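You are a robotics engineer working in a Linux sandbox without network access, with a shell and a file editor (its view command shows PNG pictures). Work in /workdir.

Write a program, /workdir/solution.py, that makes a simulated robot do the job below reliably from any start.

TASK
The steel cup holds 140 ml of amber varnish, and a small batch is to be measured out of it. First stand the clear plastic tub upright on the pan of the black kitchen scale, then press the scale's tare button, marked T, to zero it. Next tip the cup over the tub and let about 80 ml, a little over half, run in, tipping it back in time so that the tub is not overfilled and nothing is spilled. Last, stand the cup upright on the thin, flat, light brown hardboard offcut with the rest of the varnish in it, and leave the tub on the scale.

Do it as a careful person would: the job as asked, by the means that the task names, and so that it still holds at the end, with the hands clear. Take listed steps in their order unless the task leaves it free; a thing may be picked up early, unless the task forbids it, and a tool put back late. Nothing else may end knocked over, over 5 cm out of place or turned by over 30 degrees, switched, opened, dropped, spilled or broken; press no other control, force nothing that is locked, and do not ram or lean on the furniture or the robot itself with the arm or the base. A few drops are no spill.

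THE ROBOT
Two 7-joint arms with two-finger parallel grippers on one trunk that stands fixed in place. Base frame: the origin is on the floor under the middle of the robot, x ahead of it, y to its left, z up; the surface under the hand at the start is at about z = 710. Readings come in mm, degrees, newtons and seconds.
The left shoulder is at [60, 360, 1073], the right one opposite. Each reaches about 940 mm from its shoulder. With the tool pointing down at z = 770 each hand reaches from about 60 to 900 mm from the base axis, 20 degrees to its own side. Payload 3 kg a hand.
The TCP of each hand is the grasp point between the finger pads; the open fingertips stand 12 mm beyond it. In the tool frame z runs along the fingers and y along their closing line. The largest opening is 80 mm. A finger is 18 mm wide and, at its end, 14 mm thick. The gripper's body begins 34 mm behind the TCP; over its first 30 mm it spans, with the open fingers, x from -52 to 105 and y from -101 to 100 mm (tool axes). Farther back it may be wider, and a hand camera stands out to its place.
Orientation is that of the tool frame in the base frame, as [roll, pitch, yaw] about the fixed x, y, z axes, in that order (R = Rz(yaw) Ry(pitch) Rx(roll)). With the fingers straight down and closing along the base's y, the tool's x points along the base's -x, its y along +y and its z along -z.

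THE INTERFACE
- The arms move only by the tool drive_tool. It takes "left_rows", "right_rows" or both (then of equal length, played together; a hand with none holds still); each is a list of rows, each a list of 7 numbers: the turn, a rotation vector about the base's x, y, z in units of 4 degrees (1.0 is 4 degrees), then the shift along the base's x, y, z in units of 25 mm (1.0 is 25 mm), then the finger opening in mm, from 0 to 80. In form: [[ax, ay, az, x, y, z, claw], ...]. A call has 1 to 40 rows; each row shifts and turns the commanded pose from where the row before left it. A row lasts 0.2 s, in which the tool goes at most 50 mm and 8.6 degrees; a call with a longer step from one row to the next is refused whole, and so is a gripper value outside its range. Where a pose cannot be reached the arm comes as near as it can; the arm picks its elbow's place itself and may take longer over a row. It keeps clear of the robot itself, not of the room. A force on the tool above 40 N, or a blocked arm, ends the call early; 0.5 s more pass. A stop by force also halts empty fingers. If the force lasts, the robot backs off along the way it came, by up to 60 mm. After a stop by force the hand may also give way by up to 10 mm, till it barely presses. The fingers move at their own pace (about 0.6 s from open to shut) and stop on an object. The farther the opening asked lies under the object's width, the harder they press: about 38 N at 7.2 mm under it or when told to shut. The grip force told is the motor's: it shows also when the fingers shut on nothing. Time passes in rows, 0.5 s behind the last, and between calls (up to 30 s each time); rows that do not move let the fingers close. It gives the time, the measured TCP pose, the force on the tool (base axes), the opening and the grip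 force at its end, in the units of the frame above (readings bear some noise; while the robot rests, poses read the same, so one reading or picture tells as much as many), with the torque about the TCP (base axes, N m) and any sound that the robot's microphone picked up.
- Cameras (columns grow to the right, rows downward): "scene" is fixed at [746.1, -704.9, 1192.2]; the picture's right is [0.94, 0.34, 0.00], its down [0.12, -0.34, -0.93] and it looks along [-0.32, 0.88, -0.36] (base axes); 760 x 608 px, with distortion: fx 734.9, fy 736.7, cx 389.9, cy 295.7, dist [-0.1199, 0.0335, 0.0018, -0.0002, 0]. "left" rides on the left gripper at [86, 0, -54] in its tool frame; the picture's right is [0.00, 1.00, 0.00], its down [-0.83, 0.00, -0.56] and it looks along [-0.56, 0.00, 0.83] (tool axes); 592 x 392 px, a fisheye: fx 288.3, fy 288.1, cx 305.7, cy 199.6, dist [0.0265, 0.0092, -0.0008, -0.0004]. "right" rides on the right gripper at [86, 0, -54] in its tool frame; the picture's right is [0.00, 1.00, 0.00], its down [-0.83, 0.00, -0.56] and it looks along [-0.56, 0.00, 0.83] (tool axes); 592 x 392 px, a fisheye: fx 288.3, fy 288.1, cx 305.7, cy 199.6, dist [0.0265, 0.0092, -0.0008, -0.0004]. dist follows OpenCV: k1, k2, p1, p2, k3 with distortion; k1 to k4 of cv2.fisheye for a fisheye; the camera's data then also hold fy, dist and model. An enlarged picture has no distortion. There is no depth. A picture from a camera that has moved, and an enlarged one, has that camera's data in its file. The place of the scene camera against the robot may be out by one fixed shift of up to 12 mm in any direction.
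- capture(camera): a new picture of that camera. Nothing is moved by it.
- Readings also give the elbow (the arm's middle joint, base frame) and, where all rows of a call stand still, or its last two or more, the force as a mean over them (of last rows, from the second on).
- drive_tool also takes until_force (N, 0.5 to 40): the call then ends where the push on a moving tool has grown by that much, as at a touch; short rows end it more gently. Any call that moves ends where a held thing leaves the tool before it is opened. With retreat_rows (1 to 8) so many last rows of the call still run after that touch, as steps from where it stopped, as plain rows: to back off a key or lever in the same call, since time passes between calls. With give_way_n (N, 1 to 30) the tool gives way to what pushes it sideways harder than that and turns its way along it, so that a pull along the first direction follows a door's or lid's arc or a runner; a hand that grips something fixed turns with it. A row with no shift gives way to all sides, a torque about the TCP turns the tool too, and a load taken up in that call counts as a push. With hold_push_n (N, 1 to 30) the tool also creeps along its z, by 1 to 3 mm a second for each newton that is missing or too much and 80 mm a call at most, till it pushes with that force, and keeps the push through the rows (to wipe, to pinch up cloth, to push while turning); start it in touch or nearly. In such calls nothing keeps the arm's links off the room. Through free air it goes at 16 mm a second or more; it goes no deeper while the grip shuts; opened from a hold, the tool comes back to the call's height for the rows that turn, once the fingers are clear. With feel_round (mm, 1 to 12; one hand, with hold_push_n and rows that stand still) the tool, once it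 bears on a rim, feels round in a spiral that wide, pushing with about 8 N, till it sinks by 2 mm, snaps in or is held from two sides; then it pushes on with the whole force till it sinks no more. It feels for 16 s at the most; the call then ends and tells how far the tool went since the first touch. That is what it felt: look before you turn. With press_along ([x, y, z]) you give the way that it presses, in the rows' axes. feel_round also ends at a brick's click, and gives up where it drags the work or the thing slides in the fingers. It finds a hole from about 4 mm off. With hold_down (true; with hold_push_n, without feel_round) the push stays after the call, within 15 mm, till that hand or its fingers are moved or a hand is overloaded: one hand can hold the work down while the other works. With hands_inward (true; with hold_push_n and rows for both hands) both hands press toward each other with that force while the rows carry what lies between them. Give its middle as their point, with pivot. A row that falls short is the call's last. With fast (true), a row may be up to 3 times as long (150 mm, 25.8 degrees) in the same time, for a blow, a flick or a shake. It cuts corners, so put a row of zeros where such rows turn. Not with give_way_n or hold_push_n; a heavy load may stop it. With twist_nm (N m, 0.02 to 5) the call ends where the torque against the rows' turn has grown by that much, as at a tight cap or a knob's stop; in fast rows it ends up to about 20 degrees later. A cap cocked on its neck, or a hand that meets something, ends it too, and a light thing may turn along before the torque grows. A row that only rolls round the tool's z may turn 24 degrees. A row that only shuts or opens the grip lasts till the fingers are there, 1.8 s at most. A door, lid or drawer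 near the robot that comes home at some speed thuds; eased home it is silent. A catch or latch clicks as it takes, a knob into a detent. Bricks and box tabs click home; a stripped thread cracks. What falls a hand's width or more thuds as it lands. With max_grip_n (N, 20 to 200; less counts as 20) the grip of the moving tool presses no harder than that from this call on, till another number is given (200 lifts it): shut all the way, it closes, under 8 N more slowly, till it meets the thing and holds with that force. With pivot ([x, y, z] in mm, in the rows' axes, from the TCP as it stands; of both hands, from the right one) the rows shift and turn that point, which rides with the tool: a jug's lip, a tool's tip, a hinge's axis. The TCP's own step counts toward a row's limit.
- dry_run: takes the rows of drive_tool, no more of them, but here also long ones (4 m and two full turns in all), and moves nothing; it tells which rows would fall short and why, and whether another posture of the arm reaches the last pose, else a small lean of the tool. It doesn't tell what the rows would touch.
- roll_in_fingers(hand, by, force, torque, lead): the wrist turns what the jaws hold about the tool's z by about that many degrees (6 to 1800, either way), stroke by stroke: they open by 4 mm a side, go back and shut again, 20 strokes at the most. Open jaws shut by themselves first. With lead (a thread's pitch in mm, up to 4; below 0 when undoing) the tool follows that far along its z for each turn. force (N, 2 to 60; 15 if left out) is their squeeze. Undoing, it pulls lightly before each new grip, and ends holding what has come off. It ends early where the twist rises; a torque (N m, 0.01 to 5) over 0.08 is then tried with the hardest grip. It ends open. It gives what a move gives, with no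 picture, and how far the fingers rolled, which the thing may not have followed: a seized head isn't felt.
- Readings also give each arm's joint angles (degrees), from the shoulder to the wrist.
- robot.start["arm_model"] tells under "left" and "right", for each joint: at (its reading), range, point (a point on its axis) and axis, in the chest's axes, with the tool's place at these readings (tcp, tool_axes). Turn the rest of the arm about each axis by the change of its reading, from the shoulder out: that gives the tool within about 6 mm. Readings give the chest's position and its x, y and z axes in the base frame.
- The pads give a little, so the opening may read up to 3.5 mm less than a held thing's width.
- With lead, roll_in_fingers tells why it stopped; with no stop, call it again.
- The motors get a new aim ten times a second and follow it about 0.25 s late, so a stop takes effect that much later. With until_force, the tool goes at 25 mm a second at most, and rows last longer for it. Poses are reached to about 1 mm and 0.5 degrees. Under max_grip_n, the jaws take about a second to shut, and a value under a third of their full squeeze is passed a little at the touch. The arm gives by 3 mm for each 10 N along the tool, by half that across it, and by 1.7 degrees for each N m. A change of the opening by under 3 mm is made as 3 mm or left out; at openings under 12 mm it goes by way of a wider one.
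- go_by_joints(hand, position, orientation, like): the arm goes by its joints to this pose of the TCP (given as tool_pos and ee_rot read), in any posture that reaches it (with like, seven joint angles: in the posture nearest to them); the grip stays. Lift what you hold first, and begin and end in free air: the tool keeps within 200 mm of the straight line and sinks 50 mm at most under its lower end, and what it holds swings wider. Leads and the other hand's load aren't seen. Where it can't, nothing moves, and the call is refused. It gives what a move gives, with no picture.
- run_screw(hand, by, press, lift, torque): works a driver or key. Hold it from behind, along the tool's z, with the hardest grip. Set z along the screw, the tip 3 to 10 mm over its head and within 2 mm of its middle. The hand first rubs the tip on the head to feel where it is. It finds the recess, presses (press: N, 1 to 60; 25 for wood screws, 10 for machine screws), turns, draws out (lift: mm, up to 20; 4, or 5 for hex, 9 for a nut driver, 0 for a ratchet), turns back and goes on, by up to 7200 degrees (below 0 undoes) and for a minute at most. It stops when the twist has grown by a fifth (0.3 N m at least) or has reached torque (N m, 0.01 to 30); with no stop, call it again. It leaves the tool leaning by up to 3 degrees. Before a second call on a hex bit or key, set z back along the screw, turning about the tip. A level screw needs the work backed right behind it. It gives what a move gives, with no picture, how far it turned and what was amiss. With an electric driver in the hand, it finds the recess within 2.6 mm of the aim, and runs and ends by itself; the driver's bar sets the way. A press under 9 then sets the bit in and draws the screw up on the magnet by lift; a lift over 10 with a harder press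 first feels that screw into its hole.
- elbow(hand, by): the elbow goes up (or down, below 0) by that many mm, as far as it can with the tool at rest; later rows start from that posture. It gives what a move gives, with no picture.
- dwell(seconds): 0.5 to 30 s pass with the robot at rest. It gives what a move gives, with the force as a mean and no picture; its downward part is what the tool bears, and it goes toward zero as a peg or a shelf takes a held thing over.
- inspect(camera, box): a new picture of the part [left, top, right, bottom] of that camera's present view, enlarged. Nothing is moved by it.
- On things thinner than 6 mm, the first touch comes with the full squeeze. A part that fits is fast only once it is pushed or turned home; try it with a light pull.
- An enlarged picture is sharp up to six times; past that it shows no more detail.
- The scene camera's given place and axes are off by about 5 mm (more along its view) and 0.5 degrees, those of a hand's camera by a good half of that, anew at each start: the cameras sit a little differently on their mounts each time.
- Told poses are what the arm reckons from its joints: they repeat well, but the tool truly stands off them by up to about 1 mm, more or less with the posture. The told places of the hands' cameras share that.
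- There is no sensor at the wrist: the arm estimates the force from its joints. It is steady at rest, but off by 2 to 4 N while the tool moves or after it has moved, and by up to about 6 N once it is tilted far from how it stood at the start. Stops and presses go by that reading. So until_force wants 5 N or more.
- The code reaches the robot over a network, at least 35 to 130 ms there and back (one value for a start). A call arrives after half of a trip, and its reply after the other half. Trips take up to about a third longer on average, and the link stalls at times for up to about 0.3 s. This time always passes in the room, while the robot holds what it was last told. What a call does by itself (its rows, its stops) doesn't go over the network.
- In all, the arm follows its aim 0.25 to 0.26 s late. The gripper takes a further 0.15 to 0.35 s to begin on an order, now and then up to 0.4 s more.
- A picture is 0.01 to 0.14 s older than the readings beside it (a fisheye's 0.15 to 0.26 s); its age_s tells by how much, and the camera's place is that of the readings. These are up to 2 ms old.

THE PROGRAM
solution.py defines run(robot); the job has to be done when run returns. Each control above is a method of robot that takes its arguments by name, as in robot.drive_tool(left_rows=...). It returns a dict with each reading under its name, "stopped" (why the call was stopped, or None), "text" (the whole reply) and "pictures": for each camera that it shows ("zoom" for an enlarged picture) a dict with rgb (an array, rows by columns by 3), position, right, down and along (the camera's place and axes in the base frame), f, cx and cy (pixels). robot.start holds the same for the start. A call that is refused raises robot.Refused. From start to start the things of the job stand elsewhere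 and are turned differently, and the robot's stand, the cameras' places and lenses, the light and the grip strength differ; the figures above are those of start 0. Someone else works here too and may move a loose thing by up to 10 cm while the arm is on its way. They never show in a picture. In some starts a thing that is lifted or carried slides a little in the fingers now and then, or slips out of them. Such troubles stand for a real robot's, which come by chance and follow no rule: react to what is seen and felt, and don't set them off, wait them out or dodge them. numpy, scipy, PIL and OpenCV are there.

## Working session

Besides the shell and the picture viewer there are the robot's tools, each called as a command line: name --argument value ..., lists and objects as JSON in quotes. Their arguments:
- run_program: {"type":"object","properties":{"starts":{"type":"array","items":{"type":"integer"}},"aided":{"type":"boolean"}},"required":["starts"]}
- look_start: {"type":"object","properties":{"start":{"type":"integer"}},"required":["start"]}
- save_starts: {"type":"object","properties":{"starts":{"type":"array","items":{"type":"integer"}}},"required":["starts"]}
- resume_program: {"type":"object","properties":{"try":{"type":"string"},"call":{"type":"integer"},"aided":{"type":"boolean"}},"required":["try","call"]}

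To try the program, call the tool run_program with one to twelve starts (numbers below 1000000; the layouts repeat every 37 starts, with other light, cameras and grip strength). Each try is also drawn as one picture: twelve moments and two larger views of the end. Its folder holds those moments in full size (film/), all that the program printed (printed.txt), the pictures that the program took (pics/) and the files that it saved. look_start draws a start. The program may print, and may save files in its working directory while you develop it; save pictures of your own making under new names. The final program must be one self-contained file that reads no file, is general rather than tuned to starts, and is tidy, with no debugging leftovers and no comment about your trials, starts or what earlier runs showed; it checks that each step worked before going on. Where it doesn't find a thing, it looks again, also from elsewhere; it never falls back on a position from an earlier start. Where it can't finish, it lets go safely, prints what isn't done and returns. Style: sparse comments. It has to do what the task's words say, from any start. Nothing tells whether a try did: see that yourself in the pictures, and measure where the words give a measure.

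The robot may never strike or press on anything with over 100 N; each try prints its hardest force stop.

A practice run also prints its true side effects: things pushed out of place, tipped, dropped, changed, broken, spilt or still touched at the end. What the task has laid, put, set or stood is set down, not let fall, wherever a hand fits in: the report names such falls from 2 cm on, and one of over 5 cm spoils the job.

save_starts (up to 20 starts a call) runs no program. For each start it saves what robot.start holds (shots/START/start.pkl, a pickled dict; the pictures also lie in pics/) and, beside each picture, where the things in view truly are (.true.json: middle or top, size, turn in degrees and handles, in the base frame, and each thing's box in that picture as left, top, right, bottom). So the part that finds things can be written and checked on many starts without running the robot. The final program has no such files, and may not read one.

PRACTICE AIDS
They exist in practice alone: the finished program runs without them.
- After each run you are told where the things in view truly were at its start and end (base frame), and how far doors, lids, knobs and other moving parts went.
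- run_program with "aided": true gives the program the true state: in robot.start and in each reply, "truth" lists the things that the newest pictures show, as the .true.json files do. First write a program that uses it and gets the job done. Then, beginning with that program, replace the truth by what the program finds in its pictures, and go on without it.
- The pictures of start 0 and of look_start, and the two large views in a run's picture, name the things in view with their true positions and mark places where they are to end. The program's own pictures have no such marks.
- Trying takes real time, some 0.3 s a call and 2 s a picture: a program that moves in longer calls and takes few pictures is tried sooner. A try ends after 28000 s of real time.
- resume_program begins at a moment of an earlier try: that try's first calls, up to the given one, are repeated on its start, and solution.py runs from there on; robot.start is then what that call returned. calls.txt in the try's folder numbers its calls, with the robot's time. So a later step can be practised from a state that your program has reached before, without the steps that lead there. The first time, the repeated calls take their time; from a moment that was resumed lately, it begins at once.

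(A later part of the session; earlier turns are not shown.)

```bash
cd /workdir; ls; ls dev; wc dev/main.py; cat dev/main.py
```

```text
dev
mont.py
pics
runs
shots
solution.py
start0
tabl.py
base.py
cal.py
cam.py
e1.py
e10.py
e2.py
e3.py
e4.py
e5.py
e6.py
e7.py
e8.py
e9.py
edge.py
kin.py
lib.py
main.py
main_v1.py
main_v2.py
main_v3_lean.py
regress.py
see.py
sheet.py
show.py
sum.sh
t_deep.py
t_moved.py
tail.py
top.py
  875  4409 38542 dev/main.py
"""Measure out varnish: tub onto the scale, tare, pour by the display, cup onto the offcut.

Lengths are in mm and angles in degrees. A pose on the bench is (x, y, yaw).
"""
from functools import cached_property

import cv2
import numpy as np
from scipy.ndimage import map_coordinates, maximum_filter
from scipy.optimize import minimize
from scipy.signal import fftconvolve
from scipy.spatial.transform import Rotation

UP = np.array([0.0, 0.0, 1.0])
BENCH = 710.0
PAN = BENCH + 18
BOARD = BENCH + 3
CLEAR = BENCH + 145

# The batch is a little over half of what the cup holds, but never far from 80 ml.
BATCH_SHARE, BATCH_ML = 0.6, (71, 80)
GRAMS_PER_ML = 1.3
# A tipped cup keeps this much for each degree short of the tilt that empties it.
GRAMS_PER_DEGREE, EMPTY_TILT = 2.9, 78

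TUB_RADIUS, TUB_HEIGHT = 48.5, 43.0
CUP_RADIUS, CUP_FOOT, CUP_HEIGHT = 35.5, 28.0, 62.5
# The cup is gripped this far under its rim, on the taper, which wedges it if it slides.
CUP_GRIP, CUP_TAPER = 28.0, 0.25
# The offcut's corners, about its middle.
OFFCUT = [(-42.6, -92.1), (-47.6, -9.1), (-33.6, 73.9), (1.9, 78.4), (60.1, 26.4), (40.9, -24.6)]
# Places on the scale, from the middle of its display; x points to the pan.
DISPLAY = [(-12.2, -30.2), (12.2, -30.2), (12.2, 30.2), (-12.2, 30.2)]
PAN_MIDDLE = np.array([104.0, 0.0, PAN])
TARE_BUTTON = np.array([0.0, -55.0, PAN + 3])

# In tool axes: the camera, edges of an open finger, and the underside of the hand with a margin.
CAMERA = {'position': [86, 0, -54], 'right': [0, 1, 0], 'down': [-0.828, 0, -0.561], 'along': [-0.561, 0, 0.828]}
FINGER_EDGES = np.array([[[7.4, 50.2, 9.2], [7.4, 50.2, -3.6]], [[7.4, 55.7, 8.9], [7.4, 55.7, -3.7]],
                         [[7.4, 41.7, 10.2], [7.4, 54.4, 11.0]], [[8.4, 57.1, -7.0], [8.4, 66.5, -20.9]],
                         [[6.4, 49.1, -5.2], [-9.6, 49.4, -4.8]], [[-10.6, 49.6, -7.0], [-11.6, 56.5, -19.1]]])
HULL = np.array([[x, y, -25] for x in range(-50, 51, 25) for y in range(-120, 121, 12)]
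                + [[x, y, -25] for x in (-70, 75, 100, 120) for y in range(-36, 37, 12)])

SHOULDER = np.array([60.0, 360.0])
REST = {'left': [420, 430, 1000], 'right': [400, -470, 1000]}
LOOKOUTS = {'left': [[380, 170, 1090], [420, 0, 1090], [350, 260, 1080], [310, 40, 1040], [520, 120, 1060]],
            'right': [[500, -190, 1090], [520, -20, 1070], [420, -310, 1040], [400, -90, 1020], [600, -220, 1040]]}

# The display's digits 0 to 9: nine rows of six ink levels each.
DIGITS = ['158861 484495 770077 860068 860068 860068 770077 494494 168851',
          '148710 678810 417810 007810 007810 007810 007810 227832 788888',
          '168872 684486 440078 000286 002882 038720 286100 794333 888888',
          '168872 684496 330077 002484 007961 001387 440068 784487 278872',
          '001881 005881 028581 065481 371481 751582 888998 222582 000481',
          '588885 683221 671100 787861 685597 110078 320068 784486 278861',
          '048871 395485 770011 864651 886696 870078 770068 494387 158872',
          '888888 333487 000383 001760 005820 018600 039400 059200 068100',
          '168872 683386 780087 484484 178872 771177 860068 782287 278872',
          '168861 684495 860078 870078 695588 167568 110077 683594 278850']


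class Failed(Exception):
    """A step can't be finished."""


class Missed(Failed):
    """A step went wrong in a way that a new attempt may mend."""


def turn(axis, angle):
    return Rotation.from_euler(axis, angle, degrees=True).as_matrix()


def toward(angle):
    return turn('z', angle)[:, 0]


def bearing(way):
    return np.degrees(np.arctan2(way[1], way[0]))


def at_height(place, z):
    return np.array([place[0], place[1], z], float)


def apart(a, b):
    return float(np.hypot(a[0] - b[0], a[1] - b[1]))


def tool_axes(heading, lean=0.0, bank=0.0):
    """Fingers down and the camera on the side of `heading`; `lean` swings the fingertips to that side."""
    return turn('z', heading) @ turn('y', -lean) @ turn('x', 180 + bank)


def placed(points, pose):
    return np.asarray(points) @ turn('z', pose[2] if len(pose) > 2 else 0).T + at_height(pose, 0)


def circle(radius, z, count=96):
    t = np.linspace(0, 2 * np.pi, count + 1)
    return np.stack([radius * np.cos(t), radius * np.sin(t), np.full_like(t, z)], -1)


def polygon(corners, z, spacing):
    corners = [at_height(corner, z) for corner in [*corners, corners[0]]]
    sides = [np.linspace(a, b, int(apart(a, b) / spacing) + 1, endpoint=False) for a, b in zip(corners, corners[1:])]
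    return np.vstack([*sides, corners[0]])


def scaled(outline, *factors):
    return np.array([outline * [k, k, 1] for k in factors])


def grid(xs, ys, z):
    return np.stack(np.broadcast_arrays(np.asarray(xs)[:, None], ys, z), -1)


def climb(score, start, step):
    start = np.array(start, float)
    simplex = np.vstack([start, start + step * np.eye(len(start))])
    options = {'initial_simplex': simplex, 'xatol': 0.05, 'fatol': 1e-3}
    return minimize(lambda v: -score(v), start, method='Nelder-Mead', options=options).x


def edge_field(rgb, blur, power=0.85):
    """Colour edges as complex numbers: twice the gradient's angle, and a length that saturates by `power`."""
    tone = np.log(cv2.GaussianBlur(rgb.astype(np.float32), (0, 0), blur) + 12)
    tone = 2.5 * tone - 1.5 * tone.mean(-1, keepdims=True)
    slope = (cv2.Sobel(tone, -1, 1, 0) + 1j * cv2.Sobel(tone, -1, 0, 1)) * (blur / 0.25)
    return (slope * slope).mean(-1) / ((np.abs(slope) ** 2).mean(-1) + 1) ** power


class Picture:
    def __init__(self, data, shift=0.0):
        self.data, self.rgb = data, data['rgb']
        self.position = np.array(data['position']) + shift
        self.axes = np.array([data['right'], data['down'], data['along']]).T
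        self.fisheye = data.get('model') == 'fisheye'
        self.seen = np.ones(self.rgb.shape[:2], np.float32)
        if self.fisheye:
            rows, cols = np.indices(self.seen.shape)
            behind_fingers = rows > data['cy'] + 72
            self.seen[behind_fingers | (np.hypot(cols - data['cx'], rows - data['cy']) > 310)] = 0

    def project(self, points):
        x, y, z = np.moveaxis((points - self.position) @ self.axes, -1, 0)
        if self.fisheye:
            r = np.hypot(x, y) + 1e-9
            t = np.arctan2(r, z)
            k = t * np.polyval([*self.data['dist'][::-1], 1], t * t) / r
        else:
            k = 1 / np.maximum(z, 1)
        f = self.data['f']
        return np.stack([self.data['cx'] + f * k * x, self.data['cy'] + self.data.get('fy', f) * k * y], -1)

    def sample(self, image, points):
        pixels = np.clip(self.project(points), -99, 9999).astype(np.float32)
        return cv2.remap(image, pixels.reshape(-1, *pixels.shape[-2:]), None, cv2.INTER_LINEAR)

    def hide(self, points):
        cv2.fillConvexPoly(self.seen, cv2.convexHull(self.project(points).astype(np.int32)), 0)

    @cached_property
    def tones(self):
        """Lightness, warmth and redness, as logarithms and against the bench, which fills most of the view."""
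        red, green, blue = np.moveaxis(np.log(cv2.GaussianBlur(self.rgb.astype(np.float32), (0, 0), 0.8) + 5), -1, 0)
        tones = {'light': (red + green + blue) / 3, 'warm': red - blue, 'red': red - green}
        return {name: tone - np.median(tone[self.seen > 0]) for name, tone in tones.items()}

    def tone(self, name, points):
        """A tone at these points; NaN where they are out of sight."""
        return np.where(self.sample(self.seen, points) > 0.9, self.sample(self.tones[name], points), np.nan)

    @cached_property
    def field(self):
        return edge_field(self.rgb, 1.0 if self.fisheye else 2.5) * self.seen

    def edges(self, lines):
        """How well each piece of these lines lies along an edge."""
        pixels = self.project(lines) @ [1, 1j]
        middle, way = (pixels[..., 1:] + pixels[..., :-1]) / 2, np.exp(2j * np.angle(np.diff(pixels)))
        return -(map_coordinates(self.field, [middle.imag, middle.real], order=1) / way).real

    def closed(self, outline):
        """Edge strength of the weaker stretches of an outline, of which at least half must be in sight."""
        seen = self.sample(self.seen, outline)[0, 1:] > 0.9
        if seen.mean() < 0.5:
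            return 0.0
        strength = np.minimum(self.edges(outline)[seen], 1)
        return np.percentile([part.mean() for part in np.array_split(strength, 12)], 25)


def trace(picture, outlines, pose, least):
    """A rough pose refined until the outlines lie on edges, or None if the first of them isn't there."""
    pose = climb(lambda v: picture.edges(placed(outlines, v)).mean(), pose, 1.0)
    return pose if picture.closed(placed(outlines[0], pose)) > least else None


def find(picture, near, reach, outlines, rate, least, yaws=(0,), step=1.5):
    """Pose within `reach` of `near` at which the outlines lie on edges and `rate` is best, or None."""
    size = int(np.abs(outlines[0][:, :2]).max() * 1.2 / step) + 2
    span = np.arange(-reach - size * step, reach + size * step, step)
    points = grid(near[0] + span, near[1] + span, outlines[0][0, 2])
    seen = cv2.erode(picture.sample(picture.seen, points), np.ones((5, 5))) > 0.9
    field = edge_field(picture.sample(cv2.GaussianBlur(picture.rgb, (0, 0), 0.6), points), 1.2, 0.9) * seen
    field = field.astype(np.complex64)

    def scores(yaw):
        cells = placed(outlines[0], [0, 0, yaw]) @ [1j, 1, 0] / step
        middle, way = (cells[1:] + cells[:-1]) / 2, np.exp(2j * np.angle(np.diff(cells)))
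        kernel = np.zeros((2 * size + 1, 2 * size + 1), np.complex64)
        np.add.at(kernel, (size - np.rint(middle.imag).astype(int), size - np.rint(middle.real).astype(int)), -1 / way)
        return fftconvolve(field, kernel, 'valid').real

    maps = np.array([scores(yaw) for yaw in yaws])
    score = maps.max(0)
    peaks = np.argwhere(score == maximum_filter(score, int(min(reach, 40) / step)))
    best = None
    for row, col in sorted(peaks, key=lambda peak: -score[tuple(peak)])[:12]:
        pose = [*points[row + size, col + size, :2], yaws[maps[:, row, col].argmax()]][:2 + (len(yaws) > 1)]
        pose = trace(picture, outlines, pose, 0.2)
        rating = 0 if pose is None else picture.closed(placed(outlines[0], pose)) + rate(pose)
        if rating > least:
            best, least = pose, rating
    return best


def level(values, percent):
    values = values[np.isfinite(values)]
    return np.percentile(values, percent) if values.size else np.nan


def tub_outlines(floor):
    rim = circle(TUB_RADIUS, floor + TUB_HEIGHT)
    return np.array([rim, rim, rim, circle(45, floor + TUB_HEIGHT), circle(40, floor + 1)])


def find_tub_on_pan(picture, near, reach):
    outlines, span = tub_outlines(PAN), np.arange(-min(reach, 80), min(reach, 80), 1.5)
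    places = grid(near[0] + span, near[1] + span, 0).reshape(-1, 3)
    rough = picture.edges(places[:, None, None] + outlines[:, ::3]).mean((1, 2))
    return trace(picture, outlines, places[rough.argmax(), :2], 0.2)


def find_tub(picture, near, reach):
    """The tub on the bench: a faint ring that takes the warmth out of what lies behind it."""
    outlines = tub_outlines(BENCH)
    rim = outlines[0]

    def rate(pose):
        outside = picture.tone('warm', placed(scaled(rim, 1.05, 1.1, 1.15), pose)).mean(0)
        inside = picture.tone('warm', placed(scaled(rim, 0.87, 0.92, 0.97), pose)).mean(0)
        light = picture.tone('light', placed(scaled(rim, 0.2, 0.4, 0.6, 0.8), pose))
        return 5 * min(level(outside - inside, 25), 0.1) - 2 * max(level(light, 75) - level(light, 25) - 0.2, 0)

    return find(picture, near, reach, outlines, rate, 0.55)


def find_cup(picture, near, reach, floor=BENCH):
    """The cup: a steel ring round an amber inside."""
    rim = circle(32, floor + CUP_HEIGHT)

    def rate(pose):
        inner, steel = picture.tone('warm', placed(scaled(rim, 0.9, 1.06), pose))
        amber = picture.tone('warm', placed(scaled(rim, 0.3, 0.55, 0.7, 0.8, 0.9), pose))
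        return 2 * min(level(inner - steel, 25), 0.3) + min(level(amber, 50), 0.4)

    return find(picture, near, reach, scaled(rim, 1, CUP_RADIUS / 32), rate, 1.45)


def find_offcut(picture, near, reach):
    """The offcut: its outline round an even face, a little lighter than the bench beside it."""
    outline = polygon(OFFCUT, BOARD, 3.0)

    def rate(pose):
        inside, outside = picture.tone('light', placed(scaled(outline, 0.92, 1.08), pose))
        red = picture.tone('red', placed(scaled(outline, 0.6, 0.75, 0.9), pose))
        return 2 * min(level(inside - outside, 50), 0.08) - 3 * max(level(red, 85) - level(red, 15) - 0.05, 0)

    return find(picture, near, reach, [outline], rate, 0.5, range(0, 360, 6), 2.5)


def find_scale(picture, near, reach):
    """The scale's display: a light, greenish field in a dark top, with the white T of the button beside it."""
    outline = polygon(DISPLAY, PAN, 1.5)
    button = TARE_BUTTON + scaled(circle(1, 0, 24), 0, 1.5, 3, 4.5, 12, 14)

    def mark(pose):
        light = picture.tone('light', placed(button, pose))
        return np.nan_to_num(level(light[:4], 85) - level(light[4:], 80))

    def upright(pose):
        return max([np.array([*pose[:2], (pose[2] + half) % 360 - 180]) for half in (0, 180)], key=mark)

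    def rate(pose):
        inside, outside = picture.tone('light', placed(scaled(outline, 0.85, 1.3), pose))
        red, warm = (level(picture.tone(name, placed(scaled(outline, 0.85), pose)), 50) for name in ('red', 'warm'))
        contrast = min(level(inside - outside, 30), 0.6) + min(level(inside, 30), 0.2)
        return contrast + 2 * min(mark(upright(pose)), 0.3) - 3 * max(red, 0) - 2 * max(-warm - 0.5, 0)

    pose = find(picture, near, reach, [outline], rate, 2.05, range(0, 180, 10))
    return None if pose is None else upright(pose)


def glyphs(picture, scale):
    """The signs on the display from left to right, as (width, height, small picture)."""
    pose = trace(picture, [polygon(DISPLAY, PAN, 1.5)], scale, 0.6)
    if pose is None:
        return []
    field = placed(grid(np.arange(11, -11, -0.2), np.arange(29, -29, -0.2), PAN), pose)
    grey = picture.sample(picture.rgb.mean(-1, dtype=np.float32), field)
    grey = cv2.GaussianBlur(grey, (0, 0), 1.0)
    ink = 1 - grey / cv2.blur(cv2.morphologyEx(grey, cv2.MORPH_CLOSE, np.ones((31, 31))), (15, 15))
    ink /= max(np.percentile(ink, 98.5), 0.1)
    count, labels, boxes, _ = cv2.connectedComponentsWithStats((ink > 0.55).astype(np.uint8))
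    signs = []
    for left, top, width, height, area in sorted(map(tuple, boxes[1:])):
        if area > 100:
            small = cv2.resize(ink[top:top + height, left:left + width], (6, 9), interpolation=cv2.INTER_AREA)
< truncated lines 360-571 >
...np.minimum(radius + 8 - np.linalg.norm(hull[:, :2] - place, axis=1), top + 5 - hull[:, 2])
                cost += np.maximum(depth, 0).sum() / 5
        for stop, stop_axes in self.left.stops + self.right.stops:
            cost += 5 * (apart(stop, position) < 90 and stop[2] < CLEAR and stop_axes[:, 0] @ axes[:, 0] > 0.97)
        light, red = (np.array([view.tone(name, hull)[0] for view in self.overviews]) for name in ('light', 'red'))
        on_scale = (hull - at_height(self.scale, 0)) @ turn('z', self.scale[2])
        free = (np.abs(on_scale[:, 0] - 86) < 140) & (np.abs(on_scale[:, 1]) < 115)
        free |= ((np.abs(light) < 0.7) & (np.abs(red) < 0.2)).any(0)
        vice = ~free & (red > 0.3).any(0) & (hull[:, 2] < CLEAR - 10)
        return cost + 0.5 * vice.sum() + 0.15 * (~free & (hull[:, 2] < BENCH + 65)).sum()

    def roomiest(self, choices, pose_for, taking=None):
        """The choice that leaves the hand most room; the earlier ones are preferred."""
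        costs = [self.crowding(*pose_for(choice), taking) + 0.7 * rank for rank, choice in enumerate(choices)]
        return choices[int(np.argmin(costs))]

    # The tub

    @staticmethod
    def pinch_pose(tub, floor, side):
        """The fingers astride the tub's wall on that side of it."""
        return at_height(tub, floor + 32) + 44 * toward(side), tool_axes(side - 90, 0, -7)

    def holds_tub(self):
        return self.right.opening == 0 and 1.0 < self.right.width < 12

    def check_tub(self):
        if not self.holds_tub():
            raise Missed('the tub is not in the fingers')

    def take_tub(self):
        hand, floor = self.right, self.tub_floor
        finder = find_tub_on_pan if floor == PAN else find_tub
        hand.opening = 38

        def best_side(tub):
            return self.roomiest([230, 205, 255, 180, 280], lambda side: self.pinch_pose(tub, floor, side), 'tub')

        hand.rise(CLEAR)
        self.tub = self.locate(hand, finder, 'tub', self.tub,
                               lambda tub: hand.hover(*self.pinch_pose(tub, floor, best_side(tub)), 115))
        side = best_side(self.tub)
        hand.hover(*self.pinch_pose(self.tub, floor, side), 55)
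        tub = finder(hand.look(), self.tub, 20)
        if tub is None or apart(tub, self.tub) > 8:
            raise Missed('the tub has moved')
        position, axes = self.pinch_pose(tub, floor, side)
        hand.hover(position, axes, 35)
        hand.feel(position, 8, 6)
        hand.grip(0, max_grip_n=20)
        self.check_tub()
        hand.move(hand.position + 90 * UP, speed=120)
        self.check_tub()

    def set_tub_down(self, place, floor, side):
        position, axes = self.pinch_pose(place, floor, side)
        for height in 70, 22:
            self.right.move(position + height * UP, axes, speed=120)
            self.check_tub()
        self.right.feel(position - 3 * UP, 6, 25)
        self.right.let_go(34)

    def tub_is_placed(self):
        self.inspect_scale()
        middle = placed(PAN_MIDDLE, self.scale)
        tub = find_tub_on_pan(self.right.picture, middle, 80)
        if tub is None:
            self.tub_floor = BENCH
            return False
        self.tub, self.tub_floor = tub, PAN
        return apart(tub, middle) < 20

    def stand_tub(self):
        hand = self.right

        def approach(scale):
            position, axes = self.pinch_pose(placed(PAN_MIDDLE, scale), PAN, 215 + scale[2])
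            hand.move(position + 75 * UP + 45 * axes[:, 0], axes, speed=160)
            self.check_tub()

        if not self.holds_tub():
            if self.tub_is_placed():
                return
            self.take_tub()
        self.scale = self.locate(hand, find_scale, 'scale', self.scale, approach)
        self.set_tub_down(placed(PAN_MIDDLE, self.scale), PAN, 215 + self.scale[2])
        if not self.tub_is_placed():
            raise Missed('the tub is not in the middle of the pan')

    def tare(self):
        hand = self.right
        self.stand_tub()
        button = placed(TARE_BUTTON, self.scale) + 12 * UP
        headings = [self.scale[2] + heading for heading in (180, 160, 200, 140, 220, 120, 240, 100)]
        axes = tool_axes(self.roomiest(headings, lambda heading: (button, tool_axes(heading))))
        hand.opening = 0
        hand.hover(button, axes, 80)
        hand.hover(button, axes, 14)
        hand.feel(button - 8 * UP, 8, 14)
        hand.hover(button, axes, 80)
        hand.opening = 80
        hand.wait(1.5)
        if not self.tub_is_placed() or self.weigh() != 0:
            raise Missed('the scale is not at zero under the tub')

    # The cup

    def holds_cup(self):
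        return self.left.opening == 0 and self.left.width > 50

    def slide(self):
        """How far the cup has slid down in the fingers, which its taper forces apart."""
        return (self.left.width - self.cup_width) / CUP_TAPER if self.holds_cup() else 0

    def cup_pose(self, place, z, heading):
        """The hand's pose with the cup's foot at that height."""
        return at_height(place, z + CUP_HEIGHT - CUP_GRIP + max(self.slide(), 0)), tool_axes(heading)

    def cup_heading(self, place, floor):
        return self.roomiest([215, 180, 245, 150, 275, 120], lambda to: self.cup_pose(place, floor, to), 'cup')

    def move_cup(self, position, axes, speed=130, spin=30):
        arrived = self.left.move(position, axes, speed, spin)
        if not self.holds_cup():
            raise Missed('the cup is not in the fingers')
        if not arrived:
            self.left.halt('fell short with the cup')

    def secure_cup(self):
        """Put the cup back for a new grip if it has slid."""
        if abs(self.slide()) > 7:
            self.set_cup_down(self.cup, self.cup_floor, self.heading)
            raise Missed('the cup keeps sliding in the fingers')

    def take_cup(self):
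        hand, floor = self.left, self.cup_floor
        hand.opening = 80

        def finder(picture, near, reach):
            return find_cup(picture, near, reach, floor)

        def approach(cup):
            hand.move(*self.cup_pose(cup, floor + 125, self.cup_heading(cup, floor)))

        hand.rise(CLEAR)
        self.cup = self.locate(hand, finder, 'cup', self.cup, approach)
        self.heading = self.cup_heading(self.cup, floor)
        hand.move(*self.cup_pose(self.cup, floor + 65, self.heading))
        cup = finder(hand.look(), self.cup, 20)
        if cup is None or apart(cup, self.cup) > 8:
            raise Missed('the cup has moved')
        hand.move(*self.cup_pose(cup, floor + 48, self.heading))
        hand.feel(self.cup_pose(cup, floor, self.heading)[0], 8, 6)
        hand.grip(0, max_grip_n=60)
        self.cup_width = hand.width
        self.move_cup(*self.cup_pose(cup, BENCH + 100, self.heading), 90)
        self.secure_cup()

    def hide_cup(self, picture):
        """Take the held cup out of a picture by the hand that holds it."""
        rim = self.slide() - CUP_GRIP
        cup = np.vstack([circle(CUP_RADIUS + 3, rim), circle(CUP_FOOT + 3, rim + CUP_HEIGHT + 2)])
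        picture.hide(self.left.position + cup @ self.left.axes.T)
        return picture

    def set_cup_down(self, place, floor, heading):
        if apart(self.left.position, place) > 40:
            self.move_cup(*self.cup_pose(place, CLEAR, heading))
        self.move_cup(*self.cup_pose(place, floor + 25, heading), 110)
        self.left.feel(self.cup_pose(place, floor - 9, heading)[0], 6, 18)
        self.cup, self.cup_floor, self.heading = np.array(place[:2]), floor, heading
        self.left.let_go(80)

    # Pouring

    def watch_display(self):
        """Bring the right camera to a place beside the work from which it can read the display."""
        for offset in [-225, -225, 255], [-180, -270, 270], [-270, -170, 240]:
            self.right.aim(at_height(self.scale, PAN) + offset, tool_axes(bearing(offset), -10))
            scale = find_scale(self.right.look(), self.scale, 130)
            self.scale = self.scale if scale is None else scale
            grams = self.weigh(4)
            if grams is not None:
                self.grams = grams
                return
        raise Missed('the display could not be read')

    def tip_cup(self, heading, tilt, spin):
        """Tip the cup away from the camera, about its lip, which is kept as low over the tub as the foot allows."""
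        angle = np.radians(tilt)
        foot_below_lip = CUP_HEIGHT * np.cos(angle) - (CUP_RADIUS - CUP_FOOT) * np.sin(angle)
        lip = at_height(self.tub, PAN + TUB_HEIGHT + 12 + max(foot_below_lip, 14)) - 5 * toward(heading)
        axes = tool_axes(heading, tilt)
        self.move_cup(lip - axes @ [-CUP_RADIUS, 0, max(self.slide(), 0) - CUP_GRIP], axes, 100, spin)

    def content(self):
        """Grams that the cup held at first, from what has run out at its present tilt."""
        return self.grams + GRAMS_PER_DEGREE * (EMPTY_TILT - self.tilt)

    def lacking(self):
        return round(np.clip(BATCH_SHARE * self.content(), *np.multiply(BATCH_ML, GRAMS_PER_ML))) - self.grams

    def update_grams(self):
        """Read the display while varnish runs; tells by how much it has risen."""
        for _ in range(3):
            grams = self.weigh(1)
            if grams is not None and -3 <= grams - self.grams <= 35:
                gain, self.grams = grams - self.grams, grams
                return gain
        raise Missed('the display gives no sound reading')

    def trickle(self, heading):
        """Tip on whenever the flow slackens, ever more gently, and tip back just before the batch is complete."""
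        self.tip_cup(heading, self.tilt, 15)
        gain = self.update_grams()
        while self.lacking() > 1.5 * gain:
            if abs(self.slide()) > 9:
                raise Missed('the cup keeps sliding in the fingers')
            if gain < max(self.lacking() / 6, 1):
                if self.tilt > EMPTY_TILT or self.content() < 0.8 * BATCH_ML[0] * GRAMS_PER_ML:
                    raise Failed('no more varnish reaches the tub')
                self.tilt += np.clip(self.lacking() / 12, 0.5, 4)
                self.tip_cup(heading, self.tilt, 15)
            gain = self.update_grams()
        self.tip_cup(heading, self.tilt - 18, 40)
        self.left.wait(3)
        self.update_grams()

    def approach_tub(self, heading):
        """Bring the cup over the tub; tells whether the tub is seen there, and well on the pan."""
        for distance in 45, 85, 15:
            self.move_cup(*self.cup_pose(self.tub - distance * toward(heading)[:2], BENCH + 105, heading))
            self.secure_cup()
            middle = placed(PAN_MIDDLE, self.scale)
            tub = find_tub_on_pan(self.hide_cup(self.left.look()), middle, 80)
            if tub is not None:
                self.tub = tub
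                return self.tilt > 0 or apart(tub, middle) < 28
        return False

    def pour(self):
        if not self.holds_cup():
            self.right.rest()
            self.take_cup()
        heading = bearing(self.tub - SHOULDER) - 80
        if not self.approach_tub(heading):
            if not self.tilt:
                self.clear_hands()
                self.tare()
            raise Missed('the tub is not seen in the middle of the pan')
        self.watch_display()
        self.tilt = max(self.tilt - 5, 20)
        self.tip_cup(heading, 0, 20)
        try:
            while self.lacking() > 0:
                self.trickle(heading)
        finally:
            for back in np.linspace(self.tilt - 18, 0, 3):
                self.tip_cup(heading, back, 35)
        self.left.wait(4)
        self.grams = self.weigh() or self.grams

    def stand_cup(self):
        hand = self.left

        def approach(offcut):
            heading = self.cup_heading(offcut, BOARD)
            self.move_cup(*self.cup_pose(at_height(offcut, 0) - 10 * toward(heading), CLEAR + 60, heading))

        def finder(picture, near, reach):
            return find_offcut(self.hide_cup(picture), near, reach)

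        self.right.rest()
        if not self.holds_cup():
            if self.cup_floor == BOARD and self.cup_is_placed():
                return
            self.take_cup()
        hand.rise(CLEAR + 50)
        self.offcut = self.locate(hand, finder, 'offcut', self.offcut, approach)
        self.set_cup_down(self.offcut, BOARD, self.cup_heading(self.offcut, BOARD))
        if not self.cup_is_placed():
            raise Missed('the cup is not seen on the offcut')

    def cup_is_placed(self):
        self.left.rise(CLEAR + 30)
        for height in 290, 360:
            self.left.aim(at_height(self.cup, BOARD + height) - 30 * toward(self.heading), tool_axes(self.heading, 30))
            picture = self.left.look()
            cup = find_cup(picture, self.cup, 130, BOARD)
            if cup is not None:
                picture.hide(placed([*circle(CUP_RADIUS + 2, BOARD + CUP_HEIGHT), *circle(CUP_FOOT + 2, BOARD)], cup))
                offcut = trace(picture, [polygon(OFFCUT, BOARD, 3.0)], self.offcut, 0.1)
                if offcut is not None and apart(cup, offcut) < 15:
                    return True
        return False

    # The whole

    def recover(self):
        for hand, holding, opening in (self.left, self.holds_cup(), 80), (self.right, self.holds_tub(), 38):
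            if not holding:
                hand.let_go(opening)
            hand.rise(CLEAR)

    def attempt(self, step):
        for number in range(8):
            try:
                if number:
                    self.recover()
                return step()
            except Missed as miss:
                reason = miss
        raise Failed(reason)

    def clear_hands(self):
        """Put back whatever is still held, and take both hands away."""
        try:
            if self.holds_tub():
                self.set_tub_down(self.tub, self.tub_floor, 230)
            self.right.rest()
            if self.holds_cup():
                self.left.rise(CLEAR + 50)
                self.set_cup_down(self.cup, self.cup_floor, self.heading)
            self.left.rest()
        except (Failed, self.robot.Refused) as reason:
            print(f'Not done: clearing the hands ({reason}).')


def run(robot):
    job = Job(robot)
    steps = [('finding the things', job.survey),
             ('standing the tub on the scale', job.stand_tub),
             ('zeroing the scale', job.tare),
             ('pouring the varnish', job.pour),
             ('standing the cup on the offcut', job.stand_cup)]
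    for number, (_, step) in enumerate(steps):
        try:
            job.attempt(step)
        except (Failed, robot.Refused) as reason:
            print(f"Not done: {', '.join(name for name, _ in steps[number:])} ({reason}).")
            break
    else:
        print(f'Done: the tub holds {job.grams} g, about {job.grams / GRAMS_PER_ML:.0f} ml.')
    job.clear_hands()
```

```bash
cd /workdir; cat dev/tail.py; cat dev/sum.sh; cat dev/show.py; cat dev/lib.py
```

```text
# ---- dev instrumentation
import pickle, sys
np.set_printoptions(precision=1, suppress=True, linewidth=200)
OUT, TRUTH, LOG = {}, {}, []
def log(*a):
    LOG.append(' '.join(str(x) for x in a))
class Spy:
    def __init__(s, r): s.r = r; s.start = r.start; s.Refused = r.Refused; s.clock = 0; s.note(r.start)
    def note(s, rep):
        TRUTH.update({t['name']: t for t in rep.get('truth', [])})
        s.clock = rep.get('clock', s.clock)
    def __getattr__(s, name):
        def call(**kw):
            rep = getattr(s.r, name)(**kw); s.note(rep)
            if name == 'drive_tool':
                h = 'left' if 'left_rows' in kw else 'right'
                log('  %.1f' % s.clock, h[0], next(f for f in (sys._getframe(i).f_code.co_name for i in range(2, 10)) if f not in ('<genexpr>', 'call', 'drive', 'glide', 'move', 'hover', 'aim', 'g', 'move_cup')), rep[h + '_tool_pos'], 'w', rep[h + '_width'], 'F', rep[h + '_contact_force'], 'q', np.round(rep[h + '_joint angles']).astype(int), (rep['stopped'] or '')[:90])
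                if rep['stopped'] and 'as was asked' not in rep['stopped']: print('STOP %.1f' % s.clock, rep[h + '_tool_pos'], rep['stopped'][:100])
            if name in ('capture', 'inspect'):
                for k, p in rep['pictures'].items():
                    if name == 'capture' or KEEP_ZOOM: OUT['%03d_%s' % (len(OUT), k)] = dict(p, truth=rep.get('truth'), clock=s.clock)
            return rep
        return call
KEEP_ZOOM = False
def true_place(name):
    t = TRUTH.get({'find_tub': 'clear plastic tub', 'find_tub_on_pan': 'clear plastic tub', 'find_cup': 'steel varnish cup', 'find_offcut': 'hardboard offcut', 'find_scale': 'kitchen scale'}[name])
    if t is None: return None
    c = np.array(t['centre'], float)
    if name == 'find_offcut': c += turn('z', t['yaw']) @ [-4, 9, 0]
    if name == 'find_scale': c += turn('z', t['yaw'] + 90) @ [-86, 0, 0]
    return c[:2]
def spy_finder(name):
    f = globals()[name]
    def g(picture, near, reach, *a):
        x = f(picture, near, reach, *a); c = true_place(name)
        log(name, 'pic', len(OUT) - 1, 'near', np.array(near[:2]), reach, '->', x, 'err', None if x is None or c is None else x[:2] - c)
        return x
    globals()[name] = g
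for _n in ('find_tub_on_pan', 'find_tub', 'find_cup', 'find_offcut', 'find_scale'): spy_finder(_n)
def spy_method(cls, name, show):
    f = getattr(cls, name)
    def g(self, *a, **k):
        x = f(self, *a, **k); log(name, show(self, x, a)); return x
    setattr(cls, name, g)
spy_method(Job, 'roomiest', lambda j, x, a: (list(a[0]).index(x), round(float(x))))
spy_method(Job, 'weigh', lambda j, x, a: (x, j.robot.clock))
spy_method(Job, 'tip_cup', lambda j, x, a: round(float(a[1]), 1))
spy_method(Job, 'update_grams', lambda j, x, a: (round(float(j.tilt), 1), j.grams, x, j.lacking(), round(float(j.content())), j.robot.clock))
spy_method(Job, 'cup_is_placed', lambda j, x, a: x)
_trace = trace
def trace(picture, outlines, pose, least):
    if sys._getframe(1).f_code.co_name == 'find': return _trace(picture, outlines, pose, least)
    p = _trace(picture, outlines, pose, -9); c = picture.closed(placed(outlines[0], p))
    if least < 0.5 or c < 0.9: log('trace', round(float(c), 2), least)
    return p if c > least else None
GLYPHS = []
_glyphs = glyphs
def glyphs(picture, scale):
    g = _glyphs(picture, scale); GLYPHS.append(g); return g
_Missed = Missed
class Missed(_Missed):
    def __init__(s, why): super().__init__(why); print('MISSED:', why); log('MISSED', why)
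_run = run
def run(robot):
    try:
        (dev_run if 'dev_run' in globals() else _run)(Spy(robot))
    finally:
        open('log.txt', 'w').write('\n'.join(LOG) + '\n')
        for p in OUT.values(): p['rgb'] = cv2.imencode('.png', p['rgb'])[1]
        pickle.dump(OUT, open('out.pkl', 'wb')); pickle.dump(GLYPHS, open('glyphs.pkl', 'wb'))
#!/bin/bash
# usage: sum.sh RUNPREFIX : compact log summary
for d in /workdir/runs/$1*; do python3 - "$d" <<'PY'
import sys,re
d=sys.argv[1]; L=open(d+'/log.txt').read()
errs={}
for n,reach,e in re.findall(r'(find_\w+) pic \d+ near \[[^\]]*\] (\d+) -> \[[^\]]*\] err \[([^\]]*)\]',L):
    if reach!='330': errs.setdefault(n[5:],[]).append(sum(float(x)**2 for x in e.split())**.5)
none=re.findall(r'(find_\w+) pic (\d+) near \[[^\]]*\] (130|20|48) -> None',L)
print(d.split('/')[-1],{k:round(max(v),1) for k,v in errs.items()},'none',[(a[5:],b) for a,b,c in none],'trace',re.findall(r'trace (\S+)',L),'room',re.findall(r'roomiest \((\d)',L))
print('   hold',[(a.replace(' ',''),b,c) for a,b,c in re.findall(r'measure_hold \(array\(\[([^\]]*)\]\), np.float64\(([^)]*)\), .*?(\d+|None)\]\)',L)],'tilt',re.findall(r'update_grams \(([^,]*),',L)[-1:],'unread',len(re.findall(r'weigh \(None',L)),re.findall(r'MISSED.*',L))
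PY
done
exec(open('/workdir/dev/lib.py').read())
o=pics(sys.argv[1]); ks=[int(k) for k in sys.argv[2].split(',')] if len(sys.argv)>2 and sys.argv[2]!='all' else [k for k,p in o.items() if p['cam']!='zoom']
w=int(sys.argv[3]) if len(sys.argv)>3 else 480
sheet([(f"{k} {o[k]['cam']}",o[k]['rgb']) for k in ks],w=w,cols=min(len(ks),1920//w),h=w*2//3)
import sys,glob,json; sys.path.insert(0,'/workdir/dev')
from sheet import *
for f in ['base','cam','top','kin']: exec(open(f'/workdir/dev/{f}.py').read())
np.set_printoptions(precision=2,suppress=True,linewidth=200)
S12=[0,1,3,6,9,11,12,15,22,23,29,30]
def load(s):
    o=pickle.load(open(f'/workdir/runs/006_start{s}/out.pkl','rb')); T={}
    for p in o.values(): T.update({t['name']:t for t in p['truth']})
    return o,T
exec(open('/workdir/dev/edge.py').read())
def tool_pic(p):
    pos,R=p['tool']; q=dict(p); q['position']=R.T@(p['position']-pos)
    for k in ['right','down','along']: q[k]=R.T@p[k]
    return q
exec(open('/workdir/dev/cal.py').read())
def cring(c,r,z,n=48):
    t=np.linspace(0,2*np.pi,n+1); return np.stack([c[0]+r*np.cos(t),c[1]+r*np.sin(t),np.full(n+1,float(z))],-1)
def calibrated(s):
    o,T=load(s); CAL=pickle.load(open('/tmp/cal.pkl','rb'))
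    for k,p in o.items():
        if 'tool' in p: p['position']=p['position']+p['tool'][1]@CAL[s][0 if k in('sl','obsl','cup','off') else 1]
    return o,T
def crop(p,P,half,lines=(),k=4,cols=[(0,255,0),(255,0,255),(0,255,255)]):
    q=project(p,P); x0,y0=int(q[0]-half),int(q[1]-half)
    M=np.array([[k,0,-k*x0+(k-1)/2],[0,k,-k*y0+(k-1)/2]],float)
    im=cv2.warpAffine(p['rgb'],M,(2*half*k,2*half*k),flags=cv2.INTER_CUBIC)
    for i,L in enumerate(lines):
        uv=project(p,L)@M[:,:2].T+M[:,2]
        for a in uv.reshape(-1,2): cv2.circle(im,(int(round(a[0])),int(round(a[1]))),1,cols[i%len(cols)],-1)
    return im
from scipy.ndimage import maximum_filter
exec(open('/workdir/dev/see.py').read())
def shot(s):
    st=pickle.load(open(f'/workdir/shots/{s}/start.pkl','rb')); T={}
    for f in glob.glob(f'/workdir/shots/{s}/pics/*.true.json'):
        j=json.load(open(f)); j=j if isinstance(j,list) else j.get('things',j)
        T.update({t['name']:t for t in j})
    return st['pictures'],T
def views(keys=('sl','sr','obsl','scale','tub','obsr','cup','off'),shots=True):
    for s in S12:
        o,T=calibrated(s)
        for k in keys: yield f'{s}{k}',add_mask(o[k]),T
    if shots:
        for s in range(37):
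            o,T=shot(s)
            for k in('left','right'): yield f'{s}{k}',add_mask(o[k]),T
def visible(p,c,r,z):
    return sample(p,cring(c,r,z)[None],p['seen']).mean()
def pics(run):
    o=pickle.load(open(f'/workdir/runs/{run}/out.pkl','rb'))
    for p in o.values(): p['rgb']=cv2.imdecode(p['rgb'],1)
    return {int(k[:3]):dict(p,cam=k[4:]) for k,p in o.items()}
def main():
    import importlib.util
    spec=importlib.util.spec_from_file_location('m','/workdir/dev/main.py'); m=importlib.util.module_from_spec(spec); spec.loader.exec_module(m); return m
def runpics(run,m):
    """Picture objects with the finger calibration applied."""
    o=pics(run); s=int(run.split('start')[1]); C=np.array([m.CAMERA[k] for k in('right','down','along')]).T; out={}
    sh={c:m.camera_shift([p for p in o.values() if p['cam']==c][:1]) for c in('left','right')}
    for k,p in o.items():
        if p['cam'] in sh:
            A=np.array([p['right'],p['down'],p['along']]).T; R=A@C.T
            P=m.Picture(p,R@sh[p['cam']]); P.R=R; P.tcp=np.array(p['position'])-R@m.CAMERA['position']; P.cam=p['cam']
            P.truth={t['name']:t for t in (p.get('truth') or [])}; out[k]=P
    return out
```

```bash
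cd /workdir; sed -n 295,520p dev/main.py
```

```text
    def rate(pose):
        inside, outside = picture.tone('light', placed(scaled(outline, 0.85, 1.3), pose))
        red, warm = (level(picture.tone(name, placed(scaled(outline, 0.85), pose)), 50) for name in ('red', 'warm'))
        contrast = min(level(inside - outside, 30), 0.6) + min(level(inside, 30), 0.2)
        return contrast + 2 * min(mark(upright(pose)), 0.3) - 3 * max(red, 0) - 2 * max(-warm - 0.5, 0)

    pose = find(picture, near, reach, [outline], rate, 2.05, range(0, 180, 10))
    return None if pose is None else upright(pose)


def glyphs(picture, scale):
    """The signs on the display from left to right, as (width, height, small picture)."""
    pose = trace(picture, [polygon(DISPLAY, PAN, 1.5)], scale, 0.6)
    if pose is None:
        return []
    field = placed(grid(np.arange(11, -11, -0.2), np.arange(29, -29, -0.2), PAN), pose)
    grey = picture.sample(picture.rgb.mean(-1, dtype=np.float32), field)
    grey = cv2.GaussianBlur(grey, (0, 0), 1.0)
    ink = 1 - grey / cv2.blur(cv2.morphologyEx(grey, cv2.MORPH_CLOSE, np.ones((31, 31))), (15, 15))
    ink /= max(np.percentile(ink, 98.5), 0.1)
    count, labels, boxes, _ = cv2.connectedComponentsWithStats((ink > 0.55).astype(np.uint8))
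    signs = []
    for left, top, width, height, area in sorted(map(tuple, boxes[1:])):
        if area > 100:
            small = cv2.resize(ink[top:top + height, left:left + width], (6, 9), interpolation=cv2.INTER_AREA)
            signs.append((width * 0.2, height * 0.2, small))
    return signs


def read_grams(picture, scale):
    """The number on the display, or None if any sign of it is in doubt."""
    signs = glyphs(picture, scale)
    shapes = [np.array([*map(float, ''.join(digit.split()))]) for digit in DIGITS]
    text = ''
    for width, height, small in signs[:-1]:
        if height < 5 and not text:
            text = '-'
            continue
        match = [np.corrcoef(small.ravel(), shape)[0, 1] for shape in shapes]
        if not max(match) > 0.85 or width > height:
            return None
        text += str(np.argmax(match))
    return int(text) if text.strip('-') else None


def camera_shift(pictures):
    """How far a hand's camera sits off its told place, in tool axes, from where it sees the open fingers."""
    view = Picture({**pictures[0], **CAMERA})
    lines = np.linspace(FINGER_EDGES[:, 0], FINGER_EDGES[:, 1], 10, axis=1)
    lines = np.concatenate([lines, lines * [1, -1, 1]])
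    shifts = np.mgrid[-9:10, -9:10, -6:7:2].reshape(3, -1).T @ view.axes.T
    view.field = np.mean([edge_field(p['rgb'], 2.0, 0.9) for p in pictures], 0)
    rough = shifts[view.edges(lines - shifts[:, None, None]).mean((1, 2)).argmax()]
    view.field = np.mean([edge_field(p['rgb'], 1.0, 0.75) for p in pictures], 0)
    return climb(lambda v: view.edges(lines - v).mean(), rough, 0.6)


class Hand:
    def __init__(self, robot, side):
        self.robot, self.side = robot, side
        self.state = robot.start
        self.opening = 80.0
        self.shift = np.zeros(3)
        self.picture = None
        self.stops = []

    @property
    def position(self):
        return np.array(self.state[self.side + '_tool_pos'], float)

    @property
    def axes(self):
        return turn('xyz', self.state[self.side + '_ee_rot'])

    @property
    def width(self):
        return self.state[self.side + '_width']

    def drive(self, steps, **options):
        rows = [[*map(float, step), float(self.opening)] for step in steps]
        self.state = self.robot.drive_tool(**{self.side + '_rows': rows}, **options)

    def way_to(self, position, axes):
        spin = Rotation.from_matrix(axes @ self.axes.T).as_rotvec(degrees=True)
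        return np.concatenate([spin / 4, (position - self.position) / 25])

    def halt(self, reason):
        self.stops.append((self.position, self.axes))
        raise Missed(f'the {self.side} hand {reason}')

    def move(self, position, axes=None, speed=230, spin=40):
        """Go along a straight line with eased ends; tells whether the hand got there."""
        axes = self.axes if axes is None else axes
        heading = bearing(self.axes[:, 0]) % 360
        if abs(bearing(axes[:, 0]) % 360 - heading) > 160:
            # A wide turn goes by way of the middle of the wrist's range.
            self.glide((self.position + position) / 2, turn('z', 180 - heading) @ self.axes, speed, spin)
        self.glide(position, axes, speed, spin)
        return np.abs(self.way_to(position, axes) * [4, 4, 4, 25, 25, 25]).max() < 8

    def glide(self, position, axes, speed, spin):
        way = self.way_to(position, axes)
        seconds = 1.5 * max(4 * np.linalg.norm(way[:3]) / spin, 25 * np.linalg.norm(way[3:]) / speed)
        t = np.linspace(0, 1, int(seconds / 0.2) + 2)
        steps = np.diff(3 * t ** 2 - 2 * t ** 3)[:, None] * way
        for first in range(0, len(steps), 40):
            self.drive(steps[first:first + 40])
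            if self.state['stopped']:
                self.halt('was stopped or lost its load')

    def feel(self, position, force, slack):
        """Go slowly until something is touched, which must not happen more than `slack` short of the position."""
        way = self.way_to(position, self.axes)
        count = int(25 * np.linalg.norm(way) / 3.5) + 1
        self.drive([way / count] * count, until_force=force)
        if np.linalg.norm(position - self.position) > slack:
            self.halt('met something on its way')

    def grip(self, opening, **options):
        self.opening = opening
        self.drive(np.zeros((3, 6)), **options)

    def let_go(self, opening):
        self.grip(opening)
        self.rise(CLEAR)

    def hover(self, position, axes, distance):
        """Go to that far short of a pose, along the fingers."""
        self.move(position - distance * axes[:, 2], axes)

    def aim(self, camera, axes):
        self.move(camera - axes @ CAMERA['position'], axes)

    def wait(self, seconds):
        self.state = self.robot.dwell(seconds=seconds)

    def look(self):
        self.wait(0.5)
        self.picture = Picture(self.robot.capture(camera=self.side)['pictures'][self.side], self.axes @ self.shift)
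        return self.picture

    def zoom(self, box):
        return Picture(self.robot.inspect(camera=self.side, box=box)['pictures']['zoom'], self.axes @ self.shift)

    def rise(self, z):
        if self.position[2] < z:
            self.move(at_height(self.position, z), speed=150)

    def rest(self):
        self.rise(CLEAR + 45)
        self.opening = 80
        self.move(REST[self.side], tool_axes(180))


class Job:
    def __init__(self, robot):
        self.robot = robot
        self.left, self.right = Hand(robot, 'left'), Hand(robot, 'right')
        self.overviews = []
        self.scale = self.tub = self.cup = self.offcut = None
        self.tub_floor = self.cup_floor = BENCH
        self.heading = self.cup_width = None
        self.grams = self.tilt = 0

    # Looking

    def survey(self):
        for hand in self.left, self.right:
            first, axes = self.robot.start['pictures'][hand.side], hand.axes
            hand.aim(LOOKOUTS[hand.side][0], tool_axes(180, 25))
            second = hand.look().data
            hand.shift = camera_shift([first, second])
            self.overviews += [Picture(second, hand.axes @ hand.shift), Picture(first, axes @ hand.shift)]
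        self.left.rest()

        def sighting(finder, pictures):
            poses = (finder(picture, picture.position, 330) for picture in pictures)
            return next((pose for pose in poses if pose is not None), None)

        self.scale = sighting(find_scale, self.overviews[1:])
        self.tub = sighting(find_tub, self.overviews[2:])
        self.cup = sighting(find_cup, self.overviews)
        self.offcut = sighting(find_offcut, self.overviews)

    def search(self, hand, finder, name):
        hand.rise(CLEAR + 50)
        for lookout in LOOKOUTS[hand.side]:
            if hand is self.left and self.holds_cup():
                hand.aim(np.add(lookout, [-120, 0, 0]), tool_axes(180))
            else:
                hand.aim(lookout, tool_axes(180, 25))
            pose = finder(hand.look(), lookout, 330)
            if pose is not None:
                return pose
        raise Failed(f'the {name} was not found')

    def locate(self, hand, finder, name, guess, approach):
        """Look at a thing from the place that `approach` goes to, until it is where it was expected."""
        for _ in range(5):
            if guess is None:
                guess = self.search(hand, finder, name)
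            approach(guess)
            pose = finder(hand.look(), guess, 130)
            if pose is not None and apart(pose, guess) < 15:
                return pose
            guess = pose
        raise Failed(f'the {name} could not be located')

    def inspect_scale(self):
        def approach(scale):
            self.right.rise(CLEAR)
            self.right.aim(placed([-45, -25, PAN + 230], scale), tool_axes(180 + scale[2], 5))

        self.scale = self.locate(self.right, find_scale, 'scale', self.scale, approach)

    def weigh(self, patience=8):
        """The display's reading once it has come to rest, or None if it can't be read."""
        view = self.right.picture
        pixels = view.project(placed(polygon(DISPLAY, PAN, 10), self.scale))
        middle, half = pixels.mean(0), max(np.ptp(pixels, axis=0).max() * 0.7, 45)
        box = [int(v) for v in (*np.maximum(middle - half, 0), *np.minimum(middle + half, view.rgb.shape[1::-1]))]
        grams = None
        for _ in range(patience):
            self.right.wait(0.8)
            before, grams = grams, read_grams(self.right.zoom(box), self.scale)
```

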